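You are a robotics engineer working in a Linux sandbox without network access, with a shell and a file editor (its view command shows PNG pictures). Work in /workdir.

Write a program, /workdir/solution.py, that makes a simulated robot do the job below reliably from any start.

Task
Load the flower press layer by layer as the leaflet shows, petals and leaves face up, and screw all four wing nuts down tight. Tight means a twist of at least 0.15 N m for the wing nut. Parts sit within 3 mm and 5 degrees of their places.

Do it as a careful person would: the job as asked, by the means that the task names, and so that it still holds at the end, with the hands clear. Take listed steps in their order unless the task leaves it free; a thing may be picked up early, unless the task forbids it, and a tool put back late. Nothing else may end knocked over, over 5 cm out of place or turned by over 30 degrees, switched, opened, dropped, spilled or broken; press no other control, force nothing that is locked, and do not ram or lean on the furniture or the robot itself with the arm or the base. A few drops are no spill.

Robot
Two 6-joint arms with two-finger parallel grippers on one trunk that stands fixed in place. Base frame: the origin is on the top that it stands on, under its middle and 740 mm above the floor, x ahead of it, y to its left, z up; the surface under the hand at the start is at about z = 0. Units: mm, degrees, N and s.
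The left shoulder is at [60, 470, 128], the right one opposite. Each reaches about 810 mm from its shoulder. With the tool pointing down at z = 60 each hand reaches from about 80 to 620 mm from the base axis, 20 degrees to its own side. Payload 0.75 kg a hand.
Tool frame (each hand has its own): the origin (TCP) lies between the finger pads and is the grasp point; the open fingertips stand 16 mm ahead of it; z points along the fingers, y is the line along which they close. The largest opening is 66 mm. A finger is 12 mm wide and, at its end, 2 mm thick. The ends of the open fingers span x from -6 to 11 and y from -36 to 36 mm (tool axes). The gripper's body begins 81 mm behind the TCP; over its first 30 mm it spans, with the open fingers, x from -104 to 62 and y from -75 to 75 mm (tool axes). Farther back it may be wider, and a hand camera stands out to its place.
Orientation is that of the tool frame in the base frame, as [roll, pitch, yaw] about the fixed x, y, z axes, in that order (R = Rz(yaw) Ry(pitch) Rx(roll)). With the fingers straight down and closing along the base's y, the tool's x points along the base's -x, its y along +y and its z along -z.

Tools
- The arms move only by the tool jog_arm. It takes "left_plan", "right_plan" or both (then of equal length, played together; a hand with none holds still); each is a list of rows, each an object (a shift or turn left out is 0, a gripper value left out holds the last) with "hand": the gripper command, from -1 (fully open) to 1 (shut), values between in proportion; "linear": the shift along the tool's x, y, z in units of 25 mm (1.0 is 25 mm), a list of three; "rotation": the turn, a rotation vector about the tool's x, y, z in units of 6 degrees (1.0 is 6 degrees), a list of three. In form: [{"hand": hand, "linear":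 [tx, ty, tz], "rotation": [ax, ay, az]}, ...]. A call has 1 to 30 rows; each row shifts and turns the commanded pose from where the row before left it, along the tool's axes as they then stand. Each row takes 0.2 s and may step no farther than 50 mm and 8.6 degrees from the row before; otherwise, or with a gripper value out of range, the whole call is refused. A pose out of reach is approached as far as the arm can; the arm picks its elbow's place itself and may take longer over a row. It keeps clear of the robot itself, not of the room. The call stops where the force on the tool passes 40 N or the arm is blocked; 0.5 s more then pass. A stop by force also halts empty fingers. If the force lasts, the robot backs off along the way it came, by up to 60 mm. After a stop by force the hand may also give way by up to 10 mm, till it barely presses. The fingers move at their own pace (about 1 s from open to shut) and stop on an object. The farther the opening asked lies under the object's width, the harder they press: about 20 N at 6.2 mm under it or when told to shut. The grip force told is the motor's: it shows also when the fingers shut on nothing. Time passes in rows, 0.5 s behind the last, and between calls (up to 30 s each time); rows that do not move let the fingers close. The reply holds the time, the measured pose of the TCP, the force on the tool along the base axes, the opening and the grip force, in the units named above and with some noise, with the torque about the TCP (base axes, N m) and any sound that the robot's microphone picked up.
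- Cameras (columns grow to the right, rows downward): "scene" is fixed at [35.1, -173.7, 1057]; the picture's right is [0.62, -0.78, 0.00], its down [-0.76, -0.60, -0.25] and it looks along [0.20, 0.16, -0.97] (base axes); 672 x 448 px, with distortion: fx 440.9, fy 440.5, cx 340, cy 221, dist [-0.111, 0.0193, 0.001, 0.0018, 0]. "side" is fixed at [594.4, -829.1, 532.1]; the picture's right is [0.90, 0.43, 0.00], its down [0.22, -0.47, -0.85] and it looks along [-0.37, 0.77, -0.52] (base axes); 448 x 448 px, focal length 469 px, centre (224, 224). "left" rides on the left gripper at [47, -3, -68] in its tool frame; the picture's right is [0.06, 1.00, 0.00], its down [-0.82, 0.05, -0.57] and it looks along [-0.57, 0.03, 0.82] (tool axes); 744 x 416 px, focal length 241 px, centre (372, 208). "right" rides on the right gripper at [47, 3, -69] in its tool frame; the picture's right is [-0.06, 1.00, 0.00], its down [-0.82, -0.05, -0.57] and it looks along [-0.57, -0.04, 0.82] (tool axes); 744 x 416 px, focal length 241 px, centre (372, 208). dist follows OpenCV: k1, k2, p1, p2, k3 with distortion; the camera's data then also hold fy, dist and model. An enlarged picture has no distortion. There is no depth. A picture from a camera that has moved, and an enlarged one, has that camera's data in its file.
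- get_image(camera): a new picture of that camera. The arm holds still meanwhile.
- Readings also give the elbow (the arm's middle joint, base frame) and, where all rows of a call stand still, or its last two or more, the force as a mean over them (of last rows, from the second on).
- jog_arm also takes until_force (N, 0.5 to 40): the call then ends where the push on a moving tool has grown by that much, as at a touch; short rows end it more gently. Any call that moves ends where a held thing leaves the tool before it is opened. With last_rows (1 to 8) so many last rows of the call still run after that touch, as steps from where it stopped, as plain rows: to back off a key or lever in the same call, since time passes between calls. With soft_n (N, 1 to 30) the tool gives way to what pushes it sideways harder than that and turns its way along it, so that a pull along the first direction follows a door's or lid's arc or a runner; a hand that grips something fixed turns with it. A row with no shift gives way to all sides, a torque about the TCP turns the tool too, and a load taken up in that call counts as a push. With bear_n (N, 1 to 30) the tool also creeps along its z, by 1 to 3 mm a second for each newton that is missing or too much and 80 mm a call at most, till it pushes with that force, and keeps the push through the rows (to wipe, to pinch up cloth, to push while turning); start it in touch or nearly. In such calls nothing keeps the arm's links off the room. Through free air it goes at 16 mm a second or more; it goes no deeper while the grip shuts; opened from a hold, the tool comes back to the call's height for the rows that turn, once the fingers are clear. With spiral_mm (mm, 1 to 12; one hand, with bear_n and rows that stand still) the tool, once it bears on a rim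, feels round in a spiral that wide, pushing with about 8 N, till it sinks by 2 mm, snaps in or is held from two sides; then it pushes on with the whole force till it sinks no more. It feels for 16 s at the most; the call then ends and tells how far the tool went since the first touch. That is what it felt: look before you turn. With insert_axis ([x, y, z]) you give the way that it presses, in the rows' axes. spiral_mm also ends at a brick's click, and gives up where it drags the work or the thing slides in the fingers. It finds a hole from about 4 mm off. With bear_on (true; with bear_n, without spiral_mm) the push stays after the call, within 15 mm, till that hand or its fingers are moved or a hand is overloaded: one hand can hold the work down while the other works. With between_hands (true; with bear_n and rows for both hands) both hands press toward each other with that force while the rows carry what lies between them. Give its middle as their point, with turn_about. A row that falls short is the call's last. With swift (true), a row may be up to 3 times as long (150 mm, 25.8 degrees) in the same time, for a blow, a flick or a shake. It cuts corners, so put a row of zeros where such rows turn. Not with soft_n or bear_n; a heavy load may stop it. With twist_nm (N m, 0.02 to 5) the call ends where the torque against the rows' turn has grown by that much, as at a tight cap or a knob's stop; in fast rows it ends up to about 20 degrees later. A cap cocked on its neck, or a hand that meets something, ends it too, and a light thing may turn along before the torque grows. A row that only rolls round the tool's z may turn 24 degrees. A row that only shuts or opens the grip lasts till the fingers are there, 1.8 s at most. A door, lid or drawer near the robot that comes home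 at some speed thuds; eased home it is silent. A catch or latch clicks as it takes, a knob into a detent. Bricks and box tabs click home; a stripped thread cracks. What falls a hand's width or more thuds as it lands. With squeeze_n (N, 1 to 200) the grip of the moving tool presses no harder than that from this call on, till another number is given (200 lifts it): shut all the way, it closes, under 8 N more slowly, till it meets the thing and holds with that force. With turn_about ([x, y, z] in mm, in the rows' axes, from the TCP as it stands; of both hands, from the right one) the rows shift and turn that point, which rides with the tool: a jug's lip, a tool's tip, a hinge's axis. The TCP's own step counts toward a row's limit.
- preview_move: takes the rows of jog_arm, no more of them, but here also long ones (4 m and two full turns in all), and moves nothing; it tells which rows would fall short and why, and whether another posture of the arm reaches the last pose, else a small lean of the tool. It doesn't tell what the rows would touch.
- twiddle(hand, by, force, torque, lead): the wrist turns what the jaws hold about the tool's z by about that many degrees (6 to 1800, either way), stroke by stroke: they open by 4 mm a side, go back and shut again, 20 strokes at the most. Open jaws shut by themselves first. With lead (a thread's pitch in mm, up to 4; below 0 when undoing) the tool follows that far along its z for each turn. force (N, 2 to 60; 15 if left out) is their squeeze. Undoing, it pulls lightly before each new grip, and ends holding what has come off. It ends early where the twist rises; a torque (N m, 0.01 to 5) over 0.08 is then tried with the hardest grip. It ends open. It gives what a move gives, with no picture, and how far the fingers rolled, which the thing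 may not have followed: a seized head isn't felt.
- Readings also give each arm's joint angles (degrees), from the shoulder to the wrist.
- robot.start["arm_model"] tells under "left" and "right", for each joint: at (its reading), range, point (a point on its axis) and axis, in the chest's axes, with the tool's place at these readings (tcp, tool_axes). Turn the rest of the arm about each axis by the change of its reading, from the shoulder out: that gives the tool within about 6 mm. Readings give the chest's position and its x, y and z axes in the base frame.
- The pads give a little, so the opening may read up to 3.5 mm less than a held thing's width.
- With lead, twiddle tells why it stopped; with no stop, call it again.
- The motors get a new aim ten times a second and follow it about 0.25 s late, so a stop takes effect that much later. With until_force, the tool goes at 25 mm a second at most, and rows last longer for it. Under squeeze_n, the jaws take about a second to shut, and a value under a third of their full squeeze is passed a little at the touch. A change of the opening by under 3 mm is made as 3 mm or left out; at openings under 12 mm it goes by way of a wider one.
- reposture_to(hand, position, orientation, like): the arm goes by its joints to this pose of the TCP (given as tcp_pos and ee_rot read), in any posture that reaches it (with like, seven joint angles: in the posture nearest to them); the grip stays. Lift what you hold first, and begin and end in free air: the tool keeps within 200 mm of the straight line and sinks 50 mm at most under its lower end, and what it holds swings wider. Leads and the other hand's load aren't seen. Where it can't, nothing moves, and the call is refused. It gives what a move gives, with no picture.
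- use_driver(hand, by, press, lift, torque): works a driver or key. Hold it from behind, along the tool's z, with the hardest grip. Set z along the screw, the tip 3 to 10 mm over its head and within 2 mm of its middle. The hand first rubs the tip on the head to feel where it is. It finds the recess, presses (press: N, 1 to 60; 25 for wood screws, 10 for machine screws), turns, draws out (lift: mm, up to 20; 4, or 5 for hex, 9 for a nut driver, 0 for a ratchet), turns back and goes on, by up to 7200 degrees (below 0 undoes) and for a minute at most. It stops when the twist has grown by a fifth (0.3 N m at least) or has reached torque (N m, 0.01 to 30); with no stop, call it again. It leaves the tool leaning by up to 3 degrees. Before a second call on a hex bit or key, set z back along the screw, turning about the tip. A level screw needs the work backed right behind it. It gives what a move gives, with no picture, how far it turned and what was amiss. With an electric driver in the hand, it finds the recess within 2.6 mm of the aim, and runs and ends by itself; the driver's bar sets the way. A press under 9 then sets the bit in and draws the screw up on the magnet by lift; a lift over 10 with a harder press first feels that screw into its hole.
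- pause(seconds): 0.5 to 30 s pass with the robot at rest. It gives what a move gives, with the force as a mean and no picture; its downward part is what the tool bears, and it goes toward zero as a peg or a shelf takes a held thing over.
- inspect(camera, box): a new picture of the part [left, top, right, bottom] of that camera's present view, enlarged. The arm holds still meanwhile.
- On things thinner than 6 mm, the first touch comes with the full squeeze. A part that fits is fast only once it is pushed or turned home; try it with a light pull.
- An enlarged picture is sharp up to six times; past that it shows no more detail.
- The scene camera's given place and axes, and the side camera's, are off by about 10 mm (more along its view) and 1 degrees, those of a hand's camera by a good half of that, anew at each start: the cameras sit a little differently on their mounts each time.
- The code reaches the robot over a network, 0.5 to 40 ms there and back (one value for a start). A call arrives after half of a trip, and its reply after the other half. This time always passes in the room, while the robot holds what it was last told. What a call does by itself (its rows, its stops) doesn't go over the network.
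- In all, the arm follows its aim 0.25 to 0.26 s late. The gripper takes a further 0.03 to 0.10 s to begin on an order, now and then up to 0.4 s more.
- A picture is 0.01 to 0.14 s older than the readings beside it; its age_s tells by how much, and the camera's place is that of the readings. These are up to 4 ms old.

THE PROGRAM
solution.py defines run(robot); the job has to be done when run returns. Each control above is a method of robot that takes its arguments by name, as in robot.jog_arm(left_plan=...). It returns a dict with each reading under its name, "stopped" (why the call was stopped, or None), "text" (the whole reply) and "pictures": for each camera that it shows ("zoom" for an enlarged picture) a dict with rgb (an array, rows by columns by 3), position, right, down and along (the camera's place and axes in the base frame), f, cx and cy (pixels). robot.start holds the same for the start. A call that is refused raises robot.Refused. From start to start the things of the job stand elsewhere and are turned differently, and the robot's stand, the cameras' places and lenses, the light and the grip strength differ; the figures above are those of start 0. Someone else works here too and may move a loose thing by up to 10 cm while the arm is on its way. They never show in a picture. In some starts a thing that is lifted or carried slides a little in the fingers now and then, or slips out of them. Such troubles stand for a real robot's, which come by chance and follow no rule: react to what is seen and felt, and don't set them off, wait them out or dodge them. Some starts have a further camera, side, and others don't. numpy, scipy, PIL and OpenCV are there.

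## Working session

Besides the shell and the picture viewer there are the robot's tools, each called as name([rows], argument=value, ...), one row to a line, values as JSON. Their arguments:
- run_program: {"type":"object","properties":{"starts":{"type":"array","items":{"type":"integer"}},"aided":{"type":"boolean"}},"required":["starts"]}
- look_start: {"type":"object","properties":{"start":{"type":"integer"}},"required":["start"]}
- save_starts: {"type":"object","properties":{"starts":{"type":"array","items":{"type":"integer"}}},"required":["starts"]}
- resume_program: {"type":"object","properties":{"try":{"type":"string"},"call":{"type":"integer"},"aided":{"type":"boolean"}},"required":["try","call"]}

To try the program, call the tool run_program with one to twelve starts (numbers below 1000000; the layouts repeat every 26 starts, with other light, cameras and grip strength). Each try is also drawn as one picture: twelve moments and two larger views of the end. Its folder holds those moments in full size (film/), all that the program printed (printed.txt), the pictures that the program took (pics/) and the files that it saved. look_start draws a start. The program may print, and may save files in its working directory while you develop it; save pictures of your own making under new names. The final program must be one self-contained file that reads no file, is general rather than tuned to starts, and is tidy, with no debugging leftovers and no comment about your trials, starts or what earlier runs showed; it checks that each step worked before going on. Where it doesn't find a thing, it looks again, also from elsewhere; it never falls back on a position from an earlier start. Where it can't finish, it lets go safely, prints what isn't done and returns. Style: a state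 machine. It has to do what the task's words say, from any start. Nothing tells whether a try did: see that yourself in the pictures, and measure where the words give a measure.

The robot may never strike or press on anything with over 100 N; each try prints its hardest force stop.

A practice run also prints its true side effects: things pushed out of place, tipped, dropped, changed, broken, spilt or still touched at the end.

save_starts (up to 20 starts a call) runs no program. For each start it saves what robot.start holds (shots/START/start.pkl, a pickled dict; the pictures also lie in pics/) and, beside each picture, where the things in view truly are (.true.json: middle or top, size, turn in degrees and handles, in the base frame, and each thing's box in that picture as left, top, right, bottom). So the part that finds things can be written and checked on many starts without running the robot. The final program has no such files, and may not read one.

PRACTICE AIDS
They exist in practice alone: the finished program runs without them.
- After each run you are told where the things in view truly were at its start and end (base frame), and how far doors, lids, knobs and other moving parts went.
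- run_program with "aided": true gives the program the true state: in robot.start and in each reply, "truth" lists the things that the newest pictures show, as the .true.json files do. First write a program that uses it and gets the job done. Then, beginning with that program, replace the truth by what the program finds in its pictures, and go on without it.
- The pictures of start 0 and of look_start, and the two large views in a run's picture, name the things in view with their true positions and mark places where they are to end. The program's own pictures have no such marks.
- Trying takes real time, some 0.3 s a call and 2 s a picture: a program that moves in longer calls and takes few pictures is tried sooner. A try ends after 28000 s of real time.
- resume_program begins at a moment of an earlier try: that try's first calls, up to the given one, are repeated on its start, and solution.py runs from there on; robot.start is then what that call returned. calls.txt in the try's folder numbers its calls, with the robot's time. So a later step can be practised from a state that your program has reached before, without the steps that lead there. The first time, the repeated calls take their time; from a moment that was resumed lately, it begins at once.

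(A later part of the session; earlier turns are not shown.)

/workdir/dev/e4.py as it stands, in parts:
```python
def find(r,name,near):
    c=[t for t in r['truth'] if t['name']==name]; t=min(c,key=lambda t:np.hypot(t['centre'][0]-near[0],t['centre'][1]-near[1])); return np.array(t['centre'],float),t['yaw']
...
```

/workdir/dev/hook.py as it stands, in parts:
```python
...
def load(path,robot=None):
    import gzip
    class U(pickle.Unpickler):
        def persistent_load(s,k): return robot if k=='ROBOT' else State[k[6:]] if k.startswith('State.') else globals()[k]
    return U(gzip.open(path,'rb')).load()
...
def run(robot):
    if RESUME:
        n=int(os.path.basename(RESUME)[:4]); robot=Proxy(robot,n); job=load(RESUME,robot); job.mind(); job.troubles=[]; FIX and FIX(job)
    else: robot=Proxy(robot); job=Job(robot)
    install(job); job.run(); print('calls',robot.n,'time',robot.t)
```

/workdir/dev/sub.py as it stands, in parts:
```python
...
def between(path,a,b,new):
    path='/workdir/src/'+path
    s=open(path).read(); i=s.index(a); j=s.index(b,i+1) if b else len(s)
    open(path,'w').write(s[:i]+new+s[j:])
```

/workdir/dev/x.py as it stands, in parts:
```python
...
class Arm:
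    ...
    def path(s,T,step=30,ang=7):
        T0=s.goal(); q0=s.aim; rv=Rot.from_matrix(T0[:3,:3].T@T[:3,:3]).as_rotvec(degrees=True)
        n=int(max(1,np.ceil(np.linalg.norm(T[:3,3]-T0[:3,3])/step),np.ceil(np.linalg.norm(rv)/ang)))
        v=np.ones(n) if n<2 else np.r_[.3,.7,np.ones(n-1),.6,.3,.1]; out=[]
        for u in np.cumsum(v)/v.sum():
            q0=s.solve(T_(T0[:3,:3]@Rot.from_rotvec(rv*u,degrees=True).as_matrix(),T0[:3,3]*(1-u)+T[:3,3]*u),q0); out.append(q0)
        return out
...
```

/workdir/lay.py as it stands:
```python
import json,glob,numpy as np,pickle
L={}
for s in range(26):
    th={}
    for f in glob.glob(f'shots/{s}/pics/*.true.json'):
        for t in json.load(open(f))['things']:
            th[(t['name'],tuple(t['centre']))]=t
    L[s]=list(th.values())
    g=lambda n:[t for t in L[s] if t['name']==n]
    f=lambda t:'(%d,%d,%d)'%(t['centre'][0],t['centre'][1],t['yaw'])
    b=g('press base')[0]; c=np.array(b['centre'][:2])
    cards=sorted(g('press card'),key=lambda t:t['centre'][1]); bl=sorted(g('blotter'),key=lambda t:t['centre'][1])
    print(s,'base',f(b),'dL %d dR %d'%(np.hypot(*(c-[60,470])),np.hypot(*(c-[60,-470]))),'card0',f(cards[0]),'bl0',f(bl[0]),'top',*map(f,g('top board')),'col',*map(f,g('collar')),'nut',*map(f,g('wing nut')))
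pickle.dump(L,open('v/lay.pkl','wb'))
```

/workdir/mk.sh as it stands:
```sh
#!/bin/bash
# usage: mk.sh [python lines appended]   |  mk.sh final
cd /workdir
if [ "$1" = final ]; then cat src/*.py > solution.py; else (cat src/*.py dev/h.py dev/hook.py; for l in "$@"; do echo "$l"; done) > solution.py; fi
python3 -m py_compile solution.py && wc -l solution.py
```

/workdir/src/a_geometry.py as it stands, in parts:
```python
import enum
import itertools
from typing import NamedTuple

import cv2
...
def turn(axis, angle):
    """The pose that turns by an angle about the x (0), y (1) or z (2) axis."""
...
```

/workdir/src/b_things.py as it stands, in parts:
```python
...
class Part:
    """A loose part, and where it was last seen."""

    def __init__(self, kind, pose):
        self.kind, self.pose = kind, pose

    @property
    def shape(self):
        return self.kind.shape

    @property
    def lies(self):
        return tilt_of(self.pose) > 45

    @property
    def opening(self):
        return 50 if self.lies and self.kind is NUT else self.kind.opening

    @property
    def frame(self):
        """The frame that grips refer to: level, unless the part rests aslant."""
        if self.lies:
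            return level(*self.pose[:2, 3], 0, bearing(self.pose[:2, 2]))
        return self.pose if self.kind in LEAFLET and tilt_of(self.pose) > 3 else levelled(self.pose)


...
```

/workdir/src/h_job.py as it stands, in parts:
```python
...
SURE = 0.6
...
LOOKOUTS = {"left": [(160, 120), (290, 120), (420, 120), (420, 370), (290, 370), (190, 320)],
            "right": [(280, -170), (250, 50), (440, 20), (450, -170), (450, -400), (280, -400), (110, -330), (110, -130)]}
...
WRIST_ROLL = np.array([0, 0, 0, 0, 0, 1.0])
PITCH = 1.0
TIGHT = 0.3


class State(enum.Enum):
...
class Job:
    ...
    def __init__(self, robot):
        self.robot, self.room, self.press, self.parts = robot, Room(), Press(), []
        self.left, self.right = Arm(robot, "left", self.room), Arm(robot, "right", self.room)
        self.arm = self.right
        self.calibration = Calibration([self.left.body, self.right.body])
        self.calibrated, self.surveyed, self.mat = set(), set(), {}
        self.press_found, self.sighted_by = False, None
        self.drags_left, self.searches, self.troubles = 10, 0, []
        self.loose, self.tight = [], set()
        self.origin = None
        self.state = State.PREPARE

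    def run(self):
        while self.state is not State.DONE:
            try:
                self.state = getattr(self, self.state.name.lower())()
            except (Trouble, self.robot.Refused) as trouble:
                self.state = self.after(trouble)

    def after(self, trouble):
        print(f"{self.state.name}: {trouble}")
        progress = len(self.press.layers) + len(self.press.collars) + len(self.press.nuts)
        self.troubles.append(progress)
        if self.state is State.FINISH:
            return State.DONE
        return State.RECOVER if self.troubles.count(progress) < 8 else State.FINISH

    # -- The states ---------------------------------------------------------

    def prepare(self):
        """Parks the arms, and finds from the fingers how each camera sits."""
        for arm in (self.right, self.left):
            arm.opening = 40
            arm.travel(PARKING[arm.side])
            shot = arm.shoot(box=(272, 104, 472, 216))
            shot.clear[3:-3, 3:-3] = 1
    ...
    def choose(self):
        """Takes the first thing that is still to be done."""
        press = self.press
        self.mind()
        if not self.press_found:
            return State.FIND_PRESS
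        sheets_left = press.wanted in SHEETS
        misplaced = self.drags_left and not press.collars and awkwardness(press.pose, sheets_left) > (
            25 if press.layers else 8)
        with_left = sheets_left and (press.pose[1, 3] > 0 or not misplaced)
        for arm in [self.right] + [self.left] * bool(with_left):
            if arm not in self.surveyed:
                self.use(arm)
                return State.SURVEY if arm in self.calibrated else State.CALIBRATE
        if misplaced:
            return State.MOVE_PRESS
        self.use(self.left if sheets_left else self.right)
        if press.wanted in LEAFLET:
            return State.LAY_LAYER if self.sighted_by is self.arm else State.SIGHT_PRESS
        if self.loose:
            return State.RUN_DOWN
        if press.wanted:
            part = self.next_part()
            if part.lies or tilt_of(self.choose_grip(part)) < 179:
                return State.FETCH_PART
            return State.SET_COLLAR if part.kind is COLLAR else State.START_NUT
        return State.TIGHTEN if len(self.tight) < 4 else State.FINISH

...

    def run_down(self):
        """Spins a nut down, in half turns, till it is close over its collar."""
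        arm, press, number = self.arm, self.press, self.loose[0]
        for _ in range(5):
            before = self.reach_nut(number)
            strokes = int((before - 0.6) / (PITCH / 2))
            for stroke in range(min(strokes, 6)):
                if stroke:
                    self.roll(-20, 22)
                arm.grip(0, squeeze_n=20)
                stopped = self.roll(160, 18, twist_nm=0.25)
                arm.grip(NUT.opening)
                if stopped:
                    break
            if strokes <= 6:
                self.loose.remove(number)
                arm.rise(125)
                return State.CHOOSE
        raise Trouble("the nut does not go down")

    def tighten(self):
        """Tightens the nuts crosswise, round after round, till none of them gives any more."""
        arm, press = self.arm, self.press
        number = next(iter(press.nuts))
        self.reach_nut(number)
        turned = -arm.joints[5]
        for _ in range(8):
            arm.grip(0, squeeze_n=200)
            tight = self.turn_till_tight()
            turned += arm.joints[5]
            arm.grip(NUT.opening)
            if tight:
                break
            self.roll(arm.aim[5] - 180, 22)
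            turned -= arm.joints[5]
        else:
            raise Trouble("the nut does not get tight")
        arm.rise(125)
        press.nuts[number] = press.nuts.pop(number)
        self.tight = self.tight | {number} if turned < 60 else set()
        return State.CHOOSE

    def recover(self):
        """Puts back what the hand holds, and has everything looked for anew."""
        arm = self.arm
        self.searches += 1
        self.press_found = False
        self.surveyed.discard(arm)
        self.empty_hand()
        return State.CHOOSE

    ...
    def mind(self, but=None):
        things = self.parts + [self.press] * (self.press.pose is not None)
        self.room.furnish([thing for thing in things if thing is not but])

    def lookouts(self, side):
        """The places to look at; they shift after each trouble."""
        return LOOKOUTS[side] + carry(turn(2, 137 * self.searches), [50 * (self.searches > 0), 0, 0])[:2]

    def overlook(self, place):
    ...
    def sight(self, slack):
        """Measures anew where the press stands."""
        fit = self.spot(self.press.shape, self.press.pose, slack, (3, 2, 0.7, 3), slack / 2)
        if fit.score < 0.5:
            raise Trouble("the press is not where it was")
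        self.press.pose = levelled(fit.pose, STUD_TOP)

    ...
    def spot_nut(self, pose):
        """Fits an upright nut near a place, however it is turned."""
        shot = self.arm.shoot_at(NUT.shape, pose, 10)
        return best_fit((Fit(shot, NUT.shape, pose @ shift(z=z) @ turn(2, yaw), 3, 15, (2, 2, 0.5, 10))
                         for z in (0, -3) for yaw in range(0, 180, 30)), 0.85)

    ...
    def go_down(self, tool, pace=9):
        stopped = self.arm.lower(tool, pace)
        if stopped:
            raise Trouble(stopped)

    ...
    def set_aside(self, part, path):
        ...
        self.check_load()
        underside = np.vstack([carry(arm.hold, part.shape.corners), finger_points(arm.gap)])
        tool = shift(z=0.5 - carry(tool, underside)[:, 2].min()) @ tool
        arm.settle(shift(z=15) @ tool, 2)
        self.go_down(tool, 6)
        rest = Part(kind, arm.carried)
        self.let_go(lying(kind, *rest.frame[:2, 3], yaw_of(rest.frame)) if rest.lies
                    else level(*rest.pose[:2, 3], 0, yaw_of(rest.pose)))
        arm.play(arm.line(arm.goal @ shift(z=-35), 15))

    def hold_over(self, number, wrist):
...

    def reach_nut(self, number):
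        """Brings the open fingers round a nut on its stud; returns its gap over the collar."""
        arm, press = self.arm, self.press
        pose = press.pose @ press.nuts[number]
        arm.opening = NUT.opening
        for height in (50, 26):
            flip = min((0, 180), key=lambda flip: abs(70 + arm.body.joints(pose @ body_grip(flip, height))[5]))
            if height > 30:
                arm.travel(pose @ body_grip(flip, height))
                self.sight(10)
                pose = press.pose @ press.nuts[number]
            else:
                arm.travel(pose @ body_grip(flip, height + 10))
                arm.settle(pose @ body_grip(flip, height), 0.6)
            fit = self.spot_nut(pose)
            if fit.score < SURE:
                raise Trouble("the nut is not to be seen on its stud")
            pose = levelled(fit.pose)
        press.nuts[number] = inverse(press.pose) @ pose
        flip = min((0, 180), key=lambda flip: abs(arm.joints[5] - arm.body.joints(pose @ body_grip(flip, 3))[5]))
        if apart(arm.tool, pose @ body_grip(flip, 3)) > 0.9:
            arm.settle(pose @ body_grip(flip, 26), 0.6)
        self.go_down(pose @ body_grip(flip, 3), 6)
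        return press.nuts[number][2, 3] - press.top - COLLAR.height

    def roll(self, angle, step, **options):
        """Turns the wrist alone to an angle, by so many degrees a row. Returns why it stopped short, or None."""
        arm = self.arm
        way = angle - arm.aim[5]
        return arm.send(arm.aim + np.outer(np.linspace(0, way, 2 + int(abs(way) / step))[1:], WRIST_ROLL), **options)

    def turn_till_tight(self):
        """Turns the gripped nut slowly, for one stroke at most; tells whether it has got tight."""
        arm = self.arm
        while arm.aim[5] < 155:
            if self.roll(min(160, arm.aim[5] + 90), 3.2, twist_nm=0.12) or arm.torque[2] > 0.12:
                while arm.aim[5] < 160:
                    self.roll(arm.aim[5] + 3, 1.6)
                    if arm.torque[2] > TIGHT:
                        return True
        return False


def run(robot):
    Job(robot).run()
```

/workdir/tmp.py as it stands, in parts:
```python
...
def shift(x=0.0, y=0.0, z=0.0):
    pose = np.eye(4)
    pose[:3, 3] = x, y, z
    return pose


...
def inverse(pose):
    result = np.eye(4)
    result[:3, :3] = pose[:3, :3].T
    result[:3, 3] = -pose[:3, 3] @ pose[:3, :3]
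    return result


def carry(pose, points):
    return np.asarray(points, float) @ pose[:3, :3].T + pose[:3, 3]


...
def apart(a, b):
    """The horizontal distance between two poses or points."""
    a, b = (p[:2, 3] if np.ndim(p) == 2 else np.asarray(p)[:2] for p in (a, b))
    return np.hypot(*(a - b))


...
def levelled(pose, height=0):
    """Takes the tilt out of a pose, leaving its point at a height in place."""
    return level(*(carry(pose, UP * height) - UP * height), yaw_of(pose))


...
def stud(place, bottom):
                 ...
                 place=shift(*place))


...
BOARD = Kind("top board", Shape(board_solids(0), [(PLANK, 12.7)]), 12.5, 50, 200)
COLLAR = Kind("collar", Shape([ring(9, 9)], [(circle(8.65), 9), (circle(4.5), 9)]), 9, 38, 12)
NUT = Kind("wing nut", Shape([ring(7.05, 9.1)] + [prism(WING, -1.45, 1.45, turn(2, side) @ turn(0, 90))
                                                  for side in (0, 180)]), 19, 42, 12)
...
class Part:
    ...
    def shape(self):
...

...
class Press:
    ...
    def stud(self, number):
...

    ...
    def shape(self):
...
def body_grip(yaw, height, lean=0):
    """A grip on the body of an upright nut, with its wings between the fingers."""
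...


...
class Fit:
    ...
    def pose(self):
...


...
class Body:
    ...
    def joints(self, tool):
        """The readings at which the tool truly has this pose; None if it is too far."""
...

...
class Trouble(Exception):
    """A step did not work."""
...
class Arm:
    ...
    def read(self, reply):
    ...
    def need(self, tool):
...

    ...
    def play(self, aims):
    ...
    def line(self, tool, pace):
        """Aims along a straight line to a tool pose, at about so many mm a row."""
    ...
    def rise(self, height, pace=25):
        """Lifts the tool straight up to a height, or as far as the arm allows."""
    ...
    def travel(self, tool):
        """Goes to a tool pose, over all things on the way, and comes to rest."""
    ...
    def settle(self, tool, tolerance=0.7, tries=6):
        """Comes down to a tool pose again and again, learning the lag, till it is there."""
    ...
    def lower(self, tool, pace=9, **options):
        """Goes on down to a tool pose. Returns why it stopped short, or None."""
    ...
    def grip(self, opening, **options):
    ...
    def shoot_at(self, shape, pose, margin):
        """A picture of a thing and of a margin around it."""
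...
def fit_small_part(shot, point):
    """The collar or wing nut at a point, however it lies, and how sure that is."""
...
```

View /workdir/v/a.jpg

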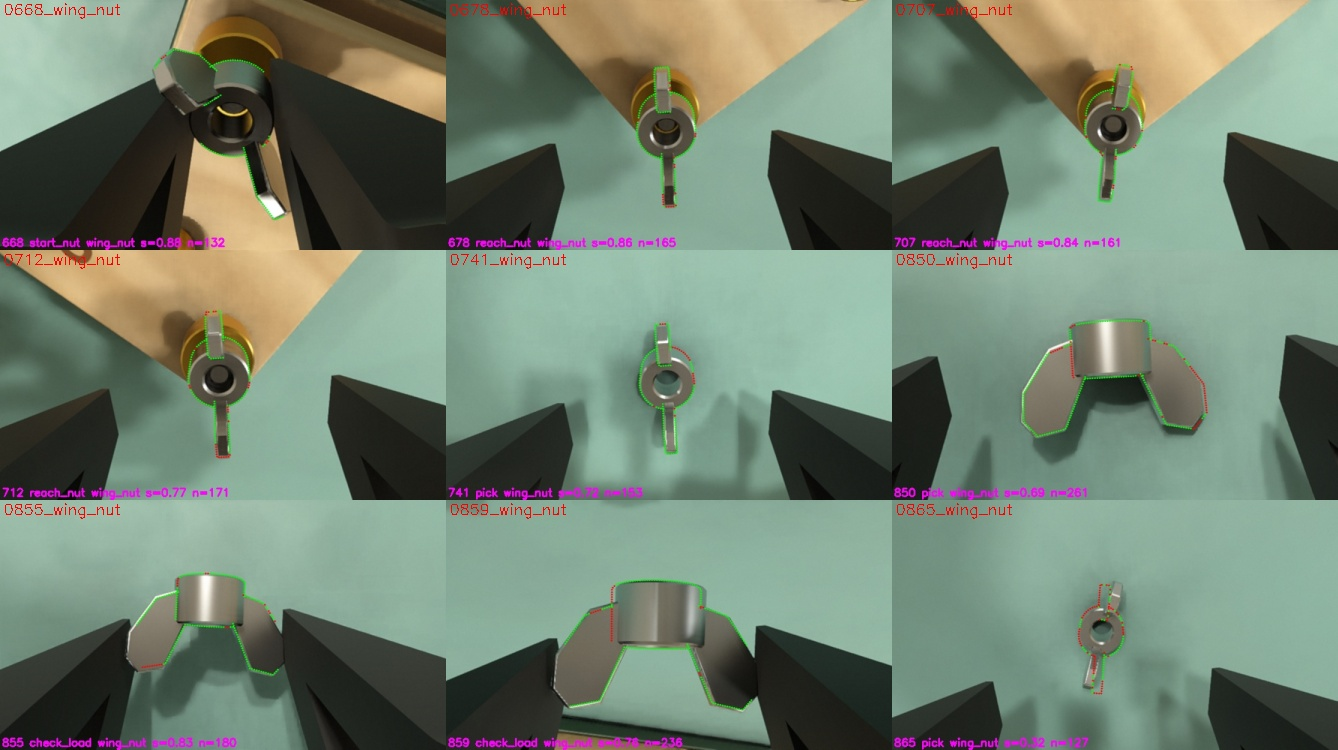

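```bash
cd /workdir && python3 - <<'E'
import sys; sys.path.insert(0,'dev'); from sub import *
between('h_job.py', "    def run_down(self):", "    def recover(self):", '''    def run_down(self):
        """Spins a nut down, in half turns, till it meets its collar."""
        arm = self.arm
        self.reach_nut(self.loose[0], 5.5)
        for _ in range(18):
            arm.grip(0, squeeze_n=200)
            stopped = self.roll(160, 15, twist_nm=0.1)
            arm.grip(NUT.opening)
            if stopped:
                self.loose.pop(0)
                arm.rise(125)
                return State.CHOOSE
            self.roll(-20, 22)
        raise Trouble("the nut does not go down")

    def tighten(self):
        """Tightens the nuts crosswise, round after round, till none of them gives any more."""
        arm, press = self.arm, self.press
        number = next(iter(press.nuts))
        self.reach_nut(number, 3.5)
        turned = -arm.joints[5]
        for _ in range(8):
            arm.grip(0, squeeze_n=200)
            while arm.aim[5] < 160 and arm.torque[2] < TIGHT:
                self.roll(arm.aim[5] + (2 if arm.torque[2] > 0.2 else 5), 5)
            tight = arm.torque[2] >= TIGHT
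            turned += arm.joints[5]
            self.roll(arm.joints[5] - 2, 5)
            arm.grip(NUT.opening)
            if tight:
                break
            self.roll(arm.aim[5] - 180, 22)
            turned -= arm.joints[5]
        else:
            raise Trouble("the nut does not get tight")
        arm.rise(125)
        print("turned", number, turned)
        press.nuts[number] = press.nuts.pop(number)
        self.tight = self.tight | {number} if turned < 60 else set()
        return State.CHOOSE

''')
between('h_job.py', "    def reach_nut(self, number):", "    def roll(self", '''    def reach_nut(self, number, height):
        """Brings the open fingers round a nut on its stud, their tips at a height over its collar."""
        arm, press = self.arm, self.press

        def around(above):
            nut = press.pose @ press.nuts[number]
            nut[2, 3] = press.pose[2, 3] + press.top + COLLAR.height
            return min((nut @ body_grip(flip, height + above) for flip in (0, 180)),
                       key=lambda tool: abs(70 + arm.body.joints(tool)[5]))

        arm.opening = NUT.opening
        arm.travel(around(50))
        self.sight(10)
        for attempt in range(4):
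            fit = self.spot_nut(press.pose @ press.nuts[number])
            if fit.score < SURE or apart(fit.pose, press.stud(number)) > 4:
                raise Trouble("the nut is not to be seen on its stud")
            press.nuts[number] = inverse(press.pose) @ levelled(fit.pose)
            if attempt and apart(arm.tool, around(0)) < 1:
                break
            if abs(arm.joints[5] - arm.need(around(25))[5]) > 15:
                self.roll(arm.need(around(25))[5], 22)
            arm.settle(around(25), 0.6)
        self.go_down(around(0), 6)

''')
between('h_job.py', "    def turn_till_tight(self):", "def run(robot):", "\n")
sub('h_job.py', "        arm.play(arm.line(arm.goal @ shift(z=-35), 15))\n", """        arm.play(arm.line(arm.goal @ shift(z=-45), 15))
        if kind is not BOARD:
            point = carry(part.pose, part.shape.corners).mean(0)
            score, seen = fit_small_part(arm.shoot_at(NUT.shape, shift(*point), 15), point)
            if score < SURE or seen.kind is not kind:
                raise Trouble(f"the {kind.name} has not stayed where it was put")
            part.pose = seen.pose
""", "TIGHT = 0.3\n", "TIGHT = 0.35\n", "PITCH = 1.0\n", "")
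E
tail -20 src/h_job.py; ./mk.sh 'RESUME="/workdir/runs/043_start8/st/0842_FETCH_PART.pkl"' 'STOP_AT=lambda j: len(j.troubles)>0'
```

```text
            fit = self.spot_nut(press.pose @ press.nuts[number])
            if fit.score < SURE or apart(fit.pose, press.stud(number)) > 4:
                raise Trouble("the nut is not to be seen on its stud")
            press.nuts[number] = inverse(press.pose) @ levelled(fit.pose)
            if attempt and apart(arm.tool, around(0)) < 1:
                break
            if abs(arm.joints[5] - arm.need(around(25))[5]) > 15:
                self.roll(arm.need(around(25))[5], 22)
            arm.settle(around(25), 0.6)
        self.go_down(around(0), 6)

    def roll(self, angle, step, **options):
        """Turns the wrist alone to an angle, by so many degrees a row. Returns why it stopped short, or None."""
        arm = self.arm
        way = angle - arm.aim[5]
        return arm.send(arm.aim + np.outer(np.linspace(0, way, 2 + int(abs(way) / step))[1:], WRIST_ROLL), **options)


def run(robot):
    Job(robot).run()
2056 solution.py
```

resume_program(try="043_start8", call=842, aided=true)

```text
start 8: the program ran to its end; ended at 2664 s after 895 calls; force stops 0; side effects: none; picture: runs/044_start8/film.png
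truly, at the start (base frame, mm): press base middle [286.0, -48.0, 37.0], turned -14.0 degrees; press card middle [259.0, 142.0, 18.0], turned 0.0 degrees; blotter middle [432.0, 237.0, 17.0], turned 0.0 degrees; press card middle [256.0, 232.0, 18.0], turned 2.0 degrees; blotter middle [427.0, 417.0, 17.0], turned 3.0 degrees; press card middle [253.0, 322.0, 18.0], turned 3.0 degrees; blotter middle [435.0, 147.0, 17.0], turned 3.0 degrees; press card middle [251.0, 412.0, 18.0], turned 0.0 degrees; press pad middle [429.0, 327.0, 19.0], turned 2.0 degrees; top board middle [541.0, -328.0, 19.0], turned 137.0 degrees; collar middle [479.0, 22.0, 5.0], turned -23.0 degrees; collar middle [396.0, -289.0, 5.0], turned -84.0 degrees; collar middle [244.0, -176.0, 5.0], turned 137.0 degrees; collar middle [367.0, -250.0, 5.0], turned 50.0 degrees; wing nut middle [303.0, -144.0, 7.0], turned 99.0 degrees; wing nut middle [277.0, -239.0, 7.0], turned 60.0 degrees
truly, at the end (base frame, mm): press base middle [261.0, -64.0, 37.0], turned -30.0 degrees; press card middle [263.0, -63.0, 23.0], turned 150.0 degrees; blotter middle [262.0, -63.0, 26.0], turned -30.0 degrees; press card middle [262.0, -64.0, 28.0], turned 151.0 degrees; top board middle [261.0, -65.0, 63.0], turned -30.0 degrees; collar middle [194.0, -58.0, 61.0], turned 36.0 degrees; collar middle [329.0, -71.0, 61.0], turned 64.0 degrees; collar middle [221.0, -10.0, 61.0], turned -166.0 degrees; collar middle [301.0, -119.0, 61.0], turned 86.0 degrees; wing nut middle [221.0, -9.0, 75.0], turned 162.0 degrees; wing nut middle [301.0, -119.0, 75.0], turned 61.0 degrees; wing nut middle [194.0, -58.0, 75.0], turned -92.0 degrees; wing nut middle [329.0, -71.0, 75.0], turned 61.0 degrees; slat board middle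 [343.0, 279.0, 8.0], turned -88.0 degrees
   [949] jog_arm stopped: stopped in row 3 (right hand): the torque grew by the amount asked; the commanded pose is now the measured one
   [1073] jog_arm stopped: stopped in row 8 (right hand): the torque grew by the amount asked; the commanded pose is now the measured one
turned 0 856.5683407952323
turned 1 227.13144349901563
turned 2 230.271313768486
turned 3 126.30370170865048
turned 0 63.564025703927726
turned 1 72.416234109338
turned 2 37.27809719409525
turned 3 74.64069616330048
turned 0 39.15579018171948
turned 1 33.943473846540904
turned 2 36.06138004007502
turned 3 37.587020536494535
The press is loaded and screwed down.
calls 1737 time 2664.0
```

```bash
cd /workdir && R=runs/044_start8; grep '==' $R/trace.txt | cut -c1-100; python3 - <<'E'
import re
R='/workdir/runs/044_start8'
st=[(int(re.match(r'\[(\d+)',l).group(1)),l.split()[3]) for l in open(R+'/trace.txt') if '==' in l]
rows={}
for l in open(R+'/log.txt'):
    p=l.split()
    if p[1]!='jog_arm': continue
    L=re.findall(r'\[([^\]]*)\]',l); v=[eval(x) for x in L[:4]]; gap=float(l[l.rindex(']',0,l.find('stopped') if 'stopped' in l else None)+1:].split()[0])
    rows[int(p[0])]=(v[1][6],v[3][2],gap,v[0][2])
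for (a,s),(b,_) in zip(st,st[1:]):
    if s=='TIGHTEN':
        r=[rows[k] for k in range(a,b) if k in rows and rows[k][2]<30]
        print(a,' '.join(f'{x[0]:.0f}:{x[1]:.2f}'.replace(':0.',':.') for x in r[-26:]), 'gap',r[0][2],r[-2][2],'z',r[0][3],r[-1][3])
E
```

```text
[842 1476s] == FETCH_PART right L9 C4 N2 (268.8 -57.3 0.1 y152.2 t0.0)
[867 1525s] == START_NUT right L9 C4 N2 (268.8 -57.3 0.1 y152.2 t0.0)
[894 1576s] == RUN_DOWN right L9 C4 N3 (269.0 -59.1 -0.5 y152.1 t0.0)
[952 1705s] == FETCH_PART right L9 C4 N3 (268.4 -59.4 0.2 y152.9 t0.0)
[972 1735s] == FETCH_PART right L9 C4 N3 (268.4 -59.4 0.2 y152.9 t0.0)
[996 1779s] == START_NUT right L9 C4 N3 (268.4 -59.4 0.2 y152.9 t0.0)
[1025 1832s] == RUN_DOWN right L9 C4 N4 (267.9 -59.3 1.2 y153.1 t0.0)
[1076 1942s] == TIGHTEN right L9 C4 N4 (267.9 -60.3 0.6 y152.9 t0.0)
[1302 2164s] == TIGHTEN right L9 C4 N4 (267.8 -62.0 -0.0 y152.3 t0.0)
[1377 2247s] == TIGHTEN right L9 C4 N4 (268.4 -60.3 0.1 y151.8 t0.0)
[1459 2332s] == TIGHTEN right L9 C4 N4 (267.7 -61.5 -0.5 y151.5 t0.0)
[1505 2378s] == TIGHTEN right L9 C4 N4 (266.2 -59.9 0.4 y151.2 t0.0)
[1546 2423s] == TIGHTEN right L9 C4 N4 (265.6 -62.8 -0.1 y149.7 t0.0)
[1580 2461s] == TIGHTEN right L9 C4 N4 (265.8 -62.5 -0.0 y150.0 t0.0)
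[1602 2489s] == TIGHTEN right L9 C4 N4 (265.7 -64.2 -0.6 y149.9 t0.0)
[1639 2533s] == TIGHTEN right L9 C4 N4 (265.5 -62.5 -0.1 y149.9 t0.0)
[1665 2572s] == TIGHTEN right L9 C4 N4 (265.3 -63.9 0.2 y149.6 t0.0)
[1689 2601s] == TIGHTEN right L9 C4 N4 (264.9 -63.8 -0.1 y150.2 t0.0)
[1710 2626s] == TIGHTEN right L9 C4 N4 (265.1 -65.3 -0.8 y150.1 t0.0)
[1733 2655s] == FINISH right L9 C4 N4 (266.4 -64.4 0.7 y150.0 t0.0)
1076 47:.27 49:.25 51:.29 52:.28 55:.22 57:.29 59:.33 60:.28 62:.26 65:.29 67:.31 68:.26 70:.27 72:.26 74:.30 77:.26 78:.31 80:.34 82:.32 84:.30 87:.30 89:.33 90:.33 93:.33 94:.35 93:-0.06 gap 12.7 13.2 z 82.3 77.6
1302 102:.13 108:.18 112:.20 117:.13 122:.17 127:.20 132:.21 134:.16 139:.19 144:.26 146:.21 148:.28 150:.24 152:.24 154:.25 156:.27 158:.25 160:.27 159:-0.07 -22:-0.08 -19:.24 -17:.27 -15:.28 -13:.27 -11:.35 -14:.16 gap 12.7 16.7 z 81.0 78.7
1377 139:.20 144:.23 146:.27 148:.28 150:.23 152:.33 154:.20 159:.26 158:-0.06 -24:.14 -20:.25 -18:.30 -16:.27 -14:.21 -12:.34 -10:.29 -8:.34 -6:.33 -4:.29 -2:.33 -0:.34 2:.27 4:.30 6:.33 8:.35 6:-0.05 gap 12.7 13.0 z 80.5 77.8
1459 -96:.09 -91:.14 -86:.04 -81:.14 -76:.09 -72:.15 -66:.12 -62:.19 -57:.11 -52:.19 -47:.20 -41:.06 -37:.24 -35:.24 -33:.26 -31:.29 -29:.29 -27:.28 -25:.26 -23:.27 -21:.26 -19:.32 -17:.27 -15:.29 -14:.35 -15:-0.11 gap 12.7 13.0 z 81.1 79.6
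1505 -129:.03 -125:.14 -120:.10 -115:.07 -110:.22 -109:.23 -106:.17 -102:.25 -100:.21 -97:.14 -93:.24 -91:.29 -89:.27 -87:.30 -85:.26 -83:.28 -81:.32 -79:.28 -77:.31 -75:.31 -74:.33 -71:.32 -70:.32 -68:.33 -66:.37 -66:-0.13 gap 12.7 13.0 z 78.2 78.1
1546 -46:-0.01 -42:.07 -37:.09 -32:.13 -27:.15 -22:.12 -17:.19 -12:.17 -7:.14 -3:.15 2:.23 4:.25 6:.25 8:.23 11:.14 16:.16 20:.25 22:.29 24:.28 26:.34 26:.48 26:-0.10 gap 12.7 13.0 z 79.5 79.4
1580 -21:.08 -17:.12 -12:.11 -7:.14 -2:.18 2:.19 8:.12 13:.16 16:.38 15:-0.10 gap 12.7 13.0 z 82.6 81.4
1602 -50:.01 -46:.09 -40:.10 -36:.14 -31:.10 -26:.14 -21:.23 -19:.24 -17:.22 -15:.22 -13:.22 -11:.27 -9:.20 -4:.14 1:.18 6:.20 11:.20 15:.30 17:.29 19:.33 21:.34 23:.33 25:.35 24:-0.13 gap 12.7 13.0 z 79.1 78.9
1639 -98:.02 -94:.07 -89:.06 -84:.11 -79:.16 -74:.16 -69:.12 -64:.17 -60:.31 -59:.42 -60:-0.10 gap 12.7 13.0 z 77.6 77.5
1665 -9:-0.04 -5:.13 0:.06 5:.08 10:.17 15:.29 17:.26 19:.20 24:.22 25:.35 24:-0.08 gap 12.7 13.0 z 80.9 80.7
1689 -20:.03 -15:.08 -10:.11 -6:.14 -1:.22 1:.25 3:.16 8:.16 13:.18 16:.41 16:-0.08 gap 12.7 13.0 z 79.7 78.8
1710 -10:-0.03 -6:.06 -1:.07 4:.12 9:.13 13:.15 18:.13 24:.15 27:.35 26:-0.12 gap 12.7 13.0 z 80.5 79.8
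```

View /workdir/runs/044_start8/film.png

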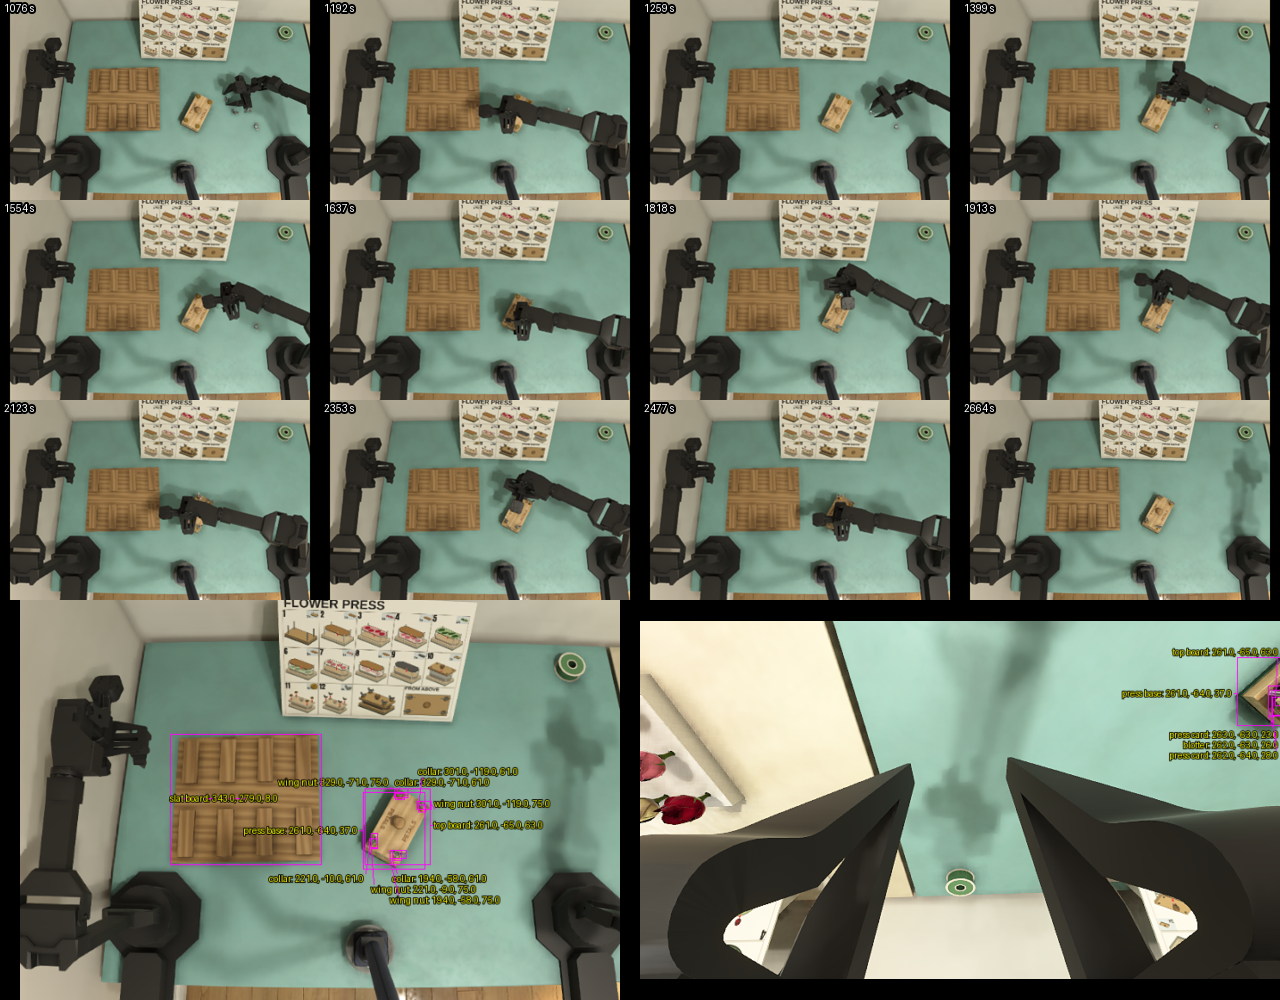

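```bash
cd /workdir && python3 - <<'E'
import sys; sys.path.insert(0,'dev'); from sub import *
between('h_job.py', "    def tighten(self):", "    def recover(self):", '''    def tighten(self):
        """Gives a nut one slow stroke. The nuts take turns, crosswise, till none gives any more."""
        arm, press = self.arm, self.press
        number = next(iter(press.nuts))
        self.reach_nut(number, 4.5)
        arm.grip(0, squeeze_n=200)
        if not 9 < arm.gap < 15.5:
            raise Trouble("the fingers are not on the nut")
        first = arm.joints[5]
        while arm.aim[5] < 160 and arm.torque[2] < TIGHT:
            self.roll(arm.aim[5] + (2 if arm.torque[2] > 0.2 else 5), 5)
        tight = arm.torque[2] >= TIGHT
        self.tight = self.tight | {number} if tight and arm.joints[5] - first < SLIP + 20 else set()
        if tight:
            press.nuts[number] = press.nuts.pop(number)
        self.roll(arm.joints[5] - 2, 5)
        arm.grip(NUT.opening)
        arm.rise(125)
        return State.CHOOSE

''')
between('h_job.py', "    def run(self):", "    # -- The states", '''    def run(self):
        while self.state is not State.DONE:
            try:
                self.state = getattr(self, self.state.name.lower())()
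            except (Trouble, self.robot.Refused) as trouble:
                print(f"{self.state.name}: {trouble}")
                self.troubles[self.press.progress] += 1
                self.state = State.DONE if self.state is State.FINISH else State.RECOVER

''')
sub('h_job.py', "TIGHT = 0.35\n", "TIGHT = 0.35  # N m; well over what is asked, since the reading includes the wrist's friction\nSLIP = 40  # degrees that the fingers slip on a tight nut before they meet its wings\n",
"self.drags_left, self.searches, self.troubles = 10, 0, []", "self.drags_left, self.choices, self.troubles = 10, Counter(), Counter()",
"""        self.mind()
        if not self.press_found:
""","""        self.mind()
        self.choices[press.progress] += 1
        if self.choices[press.progress] > 70:
            return State.FINISH
        if not self.press_found:
""",
"""        arm = self.arm
        self.searches += 1
        self.press_found = False
        self.surveyed.discard(arm)
""","""        if self.troubles[self.press.progress] > 8:
            return State.FINISH
        self.press_found = False
        self.surveyed.discard(self.arm)
""",
"""        return LOOKOUTS[side] + carry(turn(2, 137 * self.searches), [50 * (self.searches > 0), 0, 0])[:2]
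""","""        count = self.troubles[self.press.progress]
        return LOOKOUTS[side] + carry(turn(2, 137 * count), [50 * (count > 1), 0, 0])[:2]
""")
sub('a_geometry.py', "import itertools\n", "import itertools\nfrom collections import Counter\n")
sub('b_things.py', """    @property
    def top(self):""", """    @property
    def progress(self):
        return len(self.layers) + len(self.collars) + len(self.nuts)

    @property
    def top(self):""")
s=open('dev/hook.py').read()
s=s.replace("job.troubles=[];","job.troubles=Counter(); job.choices=Counter();")
open('dev/hook.py','w').write(s)
E
./mk.sh 'STOP_AT=lambda j: j.troubles.total()>2'; python3 lay.py 2>/dev/null | cut -c1-220 | head -30; python3 - <<'E'
import json,glob,collections
c=collections.Counter()
for f in glob.glob('/workdir/shots/*/pics/*.true.json'):
    d=json.load(open(f)); d=d if isinstance(d,list) else d.get('things',d)
    for t in d:
        if isinstance(t,dict) and 'name' in t: c[t['name'],t.get('tilt')]+=1
print(sorted(c.items(),key=str))
E
```

```text
2053 solution.py
0 base (299,-99,-4) dL 617 dR 441 card0 (181,56,9) bl0 (354,88,12) top (465,-259,-82) col (464,-47,-123) (186,-185,-80) (292,-318,-16) (274,-276,-7) nut (129,-61,88) (191,-244,-99)
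1 base (395,-29,19) dL 601 dR 553 card0 (262,114,1) bl0 (438,122,4) top (453,-173,-6) col (196,-58,78) (225,-109,68) (334,-150,116) (200,-364,-113) nut (178,-125,-161) (335,-209,-30)
2 base (304,70,-169) dL 468 dR 592 card0 (243,240,-8) bl0 (418,219,-5) top (425,-143,145) col (187,-258,115) (476,-27,87) (328,-366,156) (70,-188,-84) nut (113,-12,-163) (287,-109,163)
3 base (374,-107,107) dL 656 dR 479 card0 (187,94,-10) bl0 (361,68,-7) top (453,-347,162) col (488,-90,101) (276,-132,-32) (167,-192,78) (148,-149,5) nut (213,-257,65) (261,-193,161)
4 base (336,77,159) dL 480 dR 612 card0 (256,234,1) bl0 (431,242,4) top (448,-100,106) col (162,166,-81) (282,-87,96) (87,-199,-6) (364,-218,-79) nut (73,-39,-145) (308,-129,87)
5 base (443,-244,3) dL 810 dR 444 card0 (193,207,-16) bl0 (363,162,-13) top (429,-409,-156) col (417,-157,-44) (274,35,-128) (350,2,-132) (293,-238,154) nut (415,-94,150) (273,-196,-178)
6 base (371,-27,15) dL 586 dR 541 card0 (229,104,2) bl0 (404,113,5) top (439,-248,-90) col (132,-317,70) (192,-63,-10) (201,-5,81) (441,-400,180) nut (293,-255,98) (246,-254,28)
7 base (127,-61,102) dL 535 dR 414 card0 (252,125,2) bl0 (427,136,5) top (435,-305,-127) col (270,-387,34) (265,-440,-133) (305,-120,145) (455,-117,174) nut (151,-217,41) (233,-246,21)
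8 base (286,-48,-14) dL 565 dR 478 card0 (259,142,0) bl0 (435,147,3) top (541,-328,137) col (479,22,-23) (396,-289,-84) (244,-176,137) (367,-250,50) nut (303,-144,99) (277,-239,60)
9 base (279,-42,86) dL 556 dR 480 card0 (237,100,7) bl0 (411,125,10) top (456,-251,-74) col (96,-283,150) (418,23,-57) (269,-362,-107) (485,-392,99) nut (438,-73,159) (339,-213,-79)
10 base (274,-53,-107) dL 565 dR 468 card0 (210,119,-8) bl0 (385,98,-5) top (443,-118,-102) col (380,10,-108) (353,-450,-6) (279,-475,55) (202,-186,173) nut (341,-198,6) (92,-240,119)
11 base (315,-25,-155) dL 556 dR 512 card0 (250,118,-2) bl0 (426,115,1) top (362,-203,65) col (463,-370,-141) (458,-73,53) (90,-251,3) nut (142,-170,21) (209,-254,7) (345,-362,-157)
12 base (313,31,121) dL 506 dR 561 card0 (254,213,-5) bl0 (430,201,-2) top (385,-265,-29) col (104,-349,179) (284,-117,112) (80,-145,129) (207,-230,131) nut (88,-11,-42) (338,-152,141)
13 base (397,-59,164) dL 627 dR 531 card0 (261,88,10) bl0 (433,122,13) top (438,-250,-116) col (212,-357,136) (335,-410,166) (226,-42,50) (328,-205,118) nut (185,-139,11) (258,-204,60)
14 base (301,-51,-112) dL 574 dR 483 card0 (205,131,-8) bl0 (380,111,-5) top (402,-330,-105) col (303,-375,-157) (481,-34,-109) (151,-105,-70) (215,-477,21) nut (243,-187,20) (326,-212,167)
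15 base (411,-154,95) dL 715 dR 472 card0 (200,48,-5) bl0 (375,38,-2) top (475,-406,-98) col (333,-262,67) (128,-277,-75) (487,-159,-147) (273,-32,-78) nut (324,-187,-16) (225,-261,178)
16 base (325,-49,70) dL 582 dR 497 card0 (266,115,-1) bl0 (442,117,2) top (374,-422,-18) col (146,-57,-56) (180,-252,-67) (203,25,160) (265,-174,-85) nut (381,-192,165) (75,-217,14)
17 base (427,-51,-68) dL 637 dR 557 card0 (204,122,-7) bl0 (379,105,-4) top (430,-461,-96) col (483,-262,148) (212,-46,177) (311,-133,-142) (245,-307,-69) nut (393,-180,13) (222,-173,158)
18 base (326,-38,-154) dL 573 dR 507 card0 (190,132,-13) bl0 (362,98,-10) top (437,-308,-88) col (312,-327,-71) (447,-69,69) (386,-169,-97) (446,-140,172) nut (140,-199,72) (309,-384,-78)
19 base (367,-22,-10) dL 579 dR 543 card0 (215,93,1) bl0 (390,101,4) top (269,-514,21) col (118,-262,-98) (220,-202,78) (204,-348,-107) (247,-110,80) nut (263,-163,-164) (188,-258,-148)
20 base (249,58,-128) dL 453 dR 560 card0 (224,233,-10) bl0 (398,208,-7) top (459,-231,-177) col (431,-123,-130) (174,-165,-40) (508,-67,-105) (412,-77,77) nut (298,-150,-25) (300,-201,-23)
21 base (236,-39,-147) dL 538 dR 465 card0 (255,149,-5) bl0 (431,139,-2) top (438,-192,-82) col (229,-239,49) (291,69,68) (326,-291,174) (355,-210,-121) nut (235,-143,7) (208,-324,-50)
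22 base (315,-135,98) dL 656 dR 421 card0 (184,19,-7) bl0 (360,3,-4) top (400,-334,109) col (410,-75,53) (282,-439,118) (284,-301,148) (441,-165,-4) nut (179,-80,-156) (154,-215,166)
23 base (431,-151,-119) dL 723 dR 489 card0 (226,128,-6) bl0 (401,113,-3) top (398,-323,159) col (282,-121,152) (374,35,-56) (359,-499,147) (126,-295,161) nut (226,-114,29) (171,-140,4)
24 base (330,-45,-90) dL 581 dR 503 card0 (204,113,-6) bl0 (379,99,-3) top (458,-266,1) col (192,-35,-50) (230,25,100) (395,-152,-147) (242,-125,34) nut (238,-72,-124) (269,-218,-146)
25 base (395,65,9) dL 525 dR 631 card0 (252,230,-3) bl0 (428,226,0) top (404,-238,172) col (265,-396,28) (454,-100,102) (248,37,-106) (501,-66,-14) nut (221,-48,108) (314,-53,129)
[(('blotter', 0), 312), (('collar', 0), 412), (('press base', 0), 104), (('press card', 0), 416), (('press pad', 0), 104), (('top board', 0), 104), (('wing nut', 90), 212)]
```

```bash
cd /workdir && ./mk.sh 'STOP_AT=lambda j: j.troubles.total()>4'
```

```text
2053 solution.py
```

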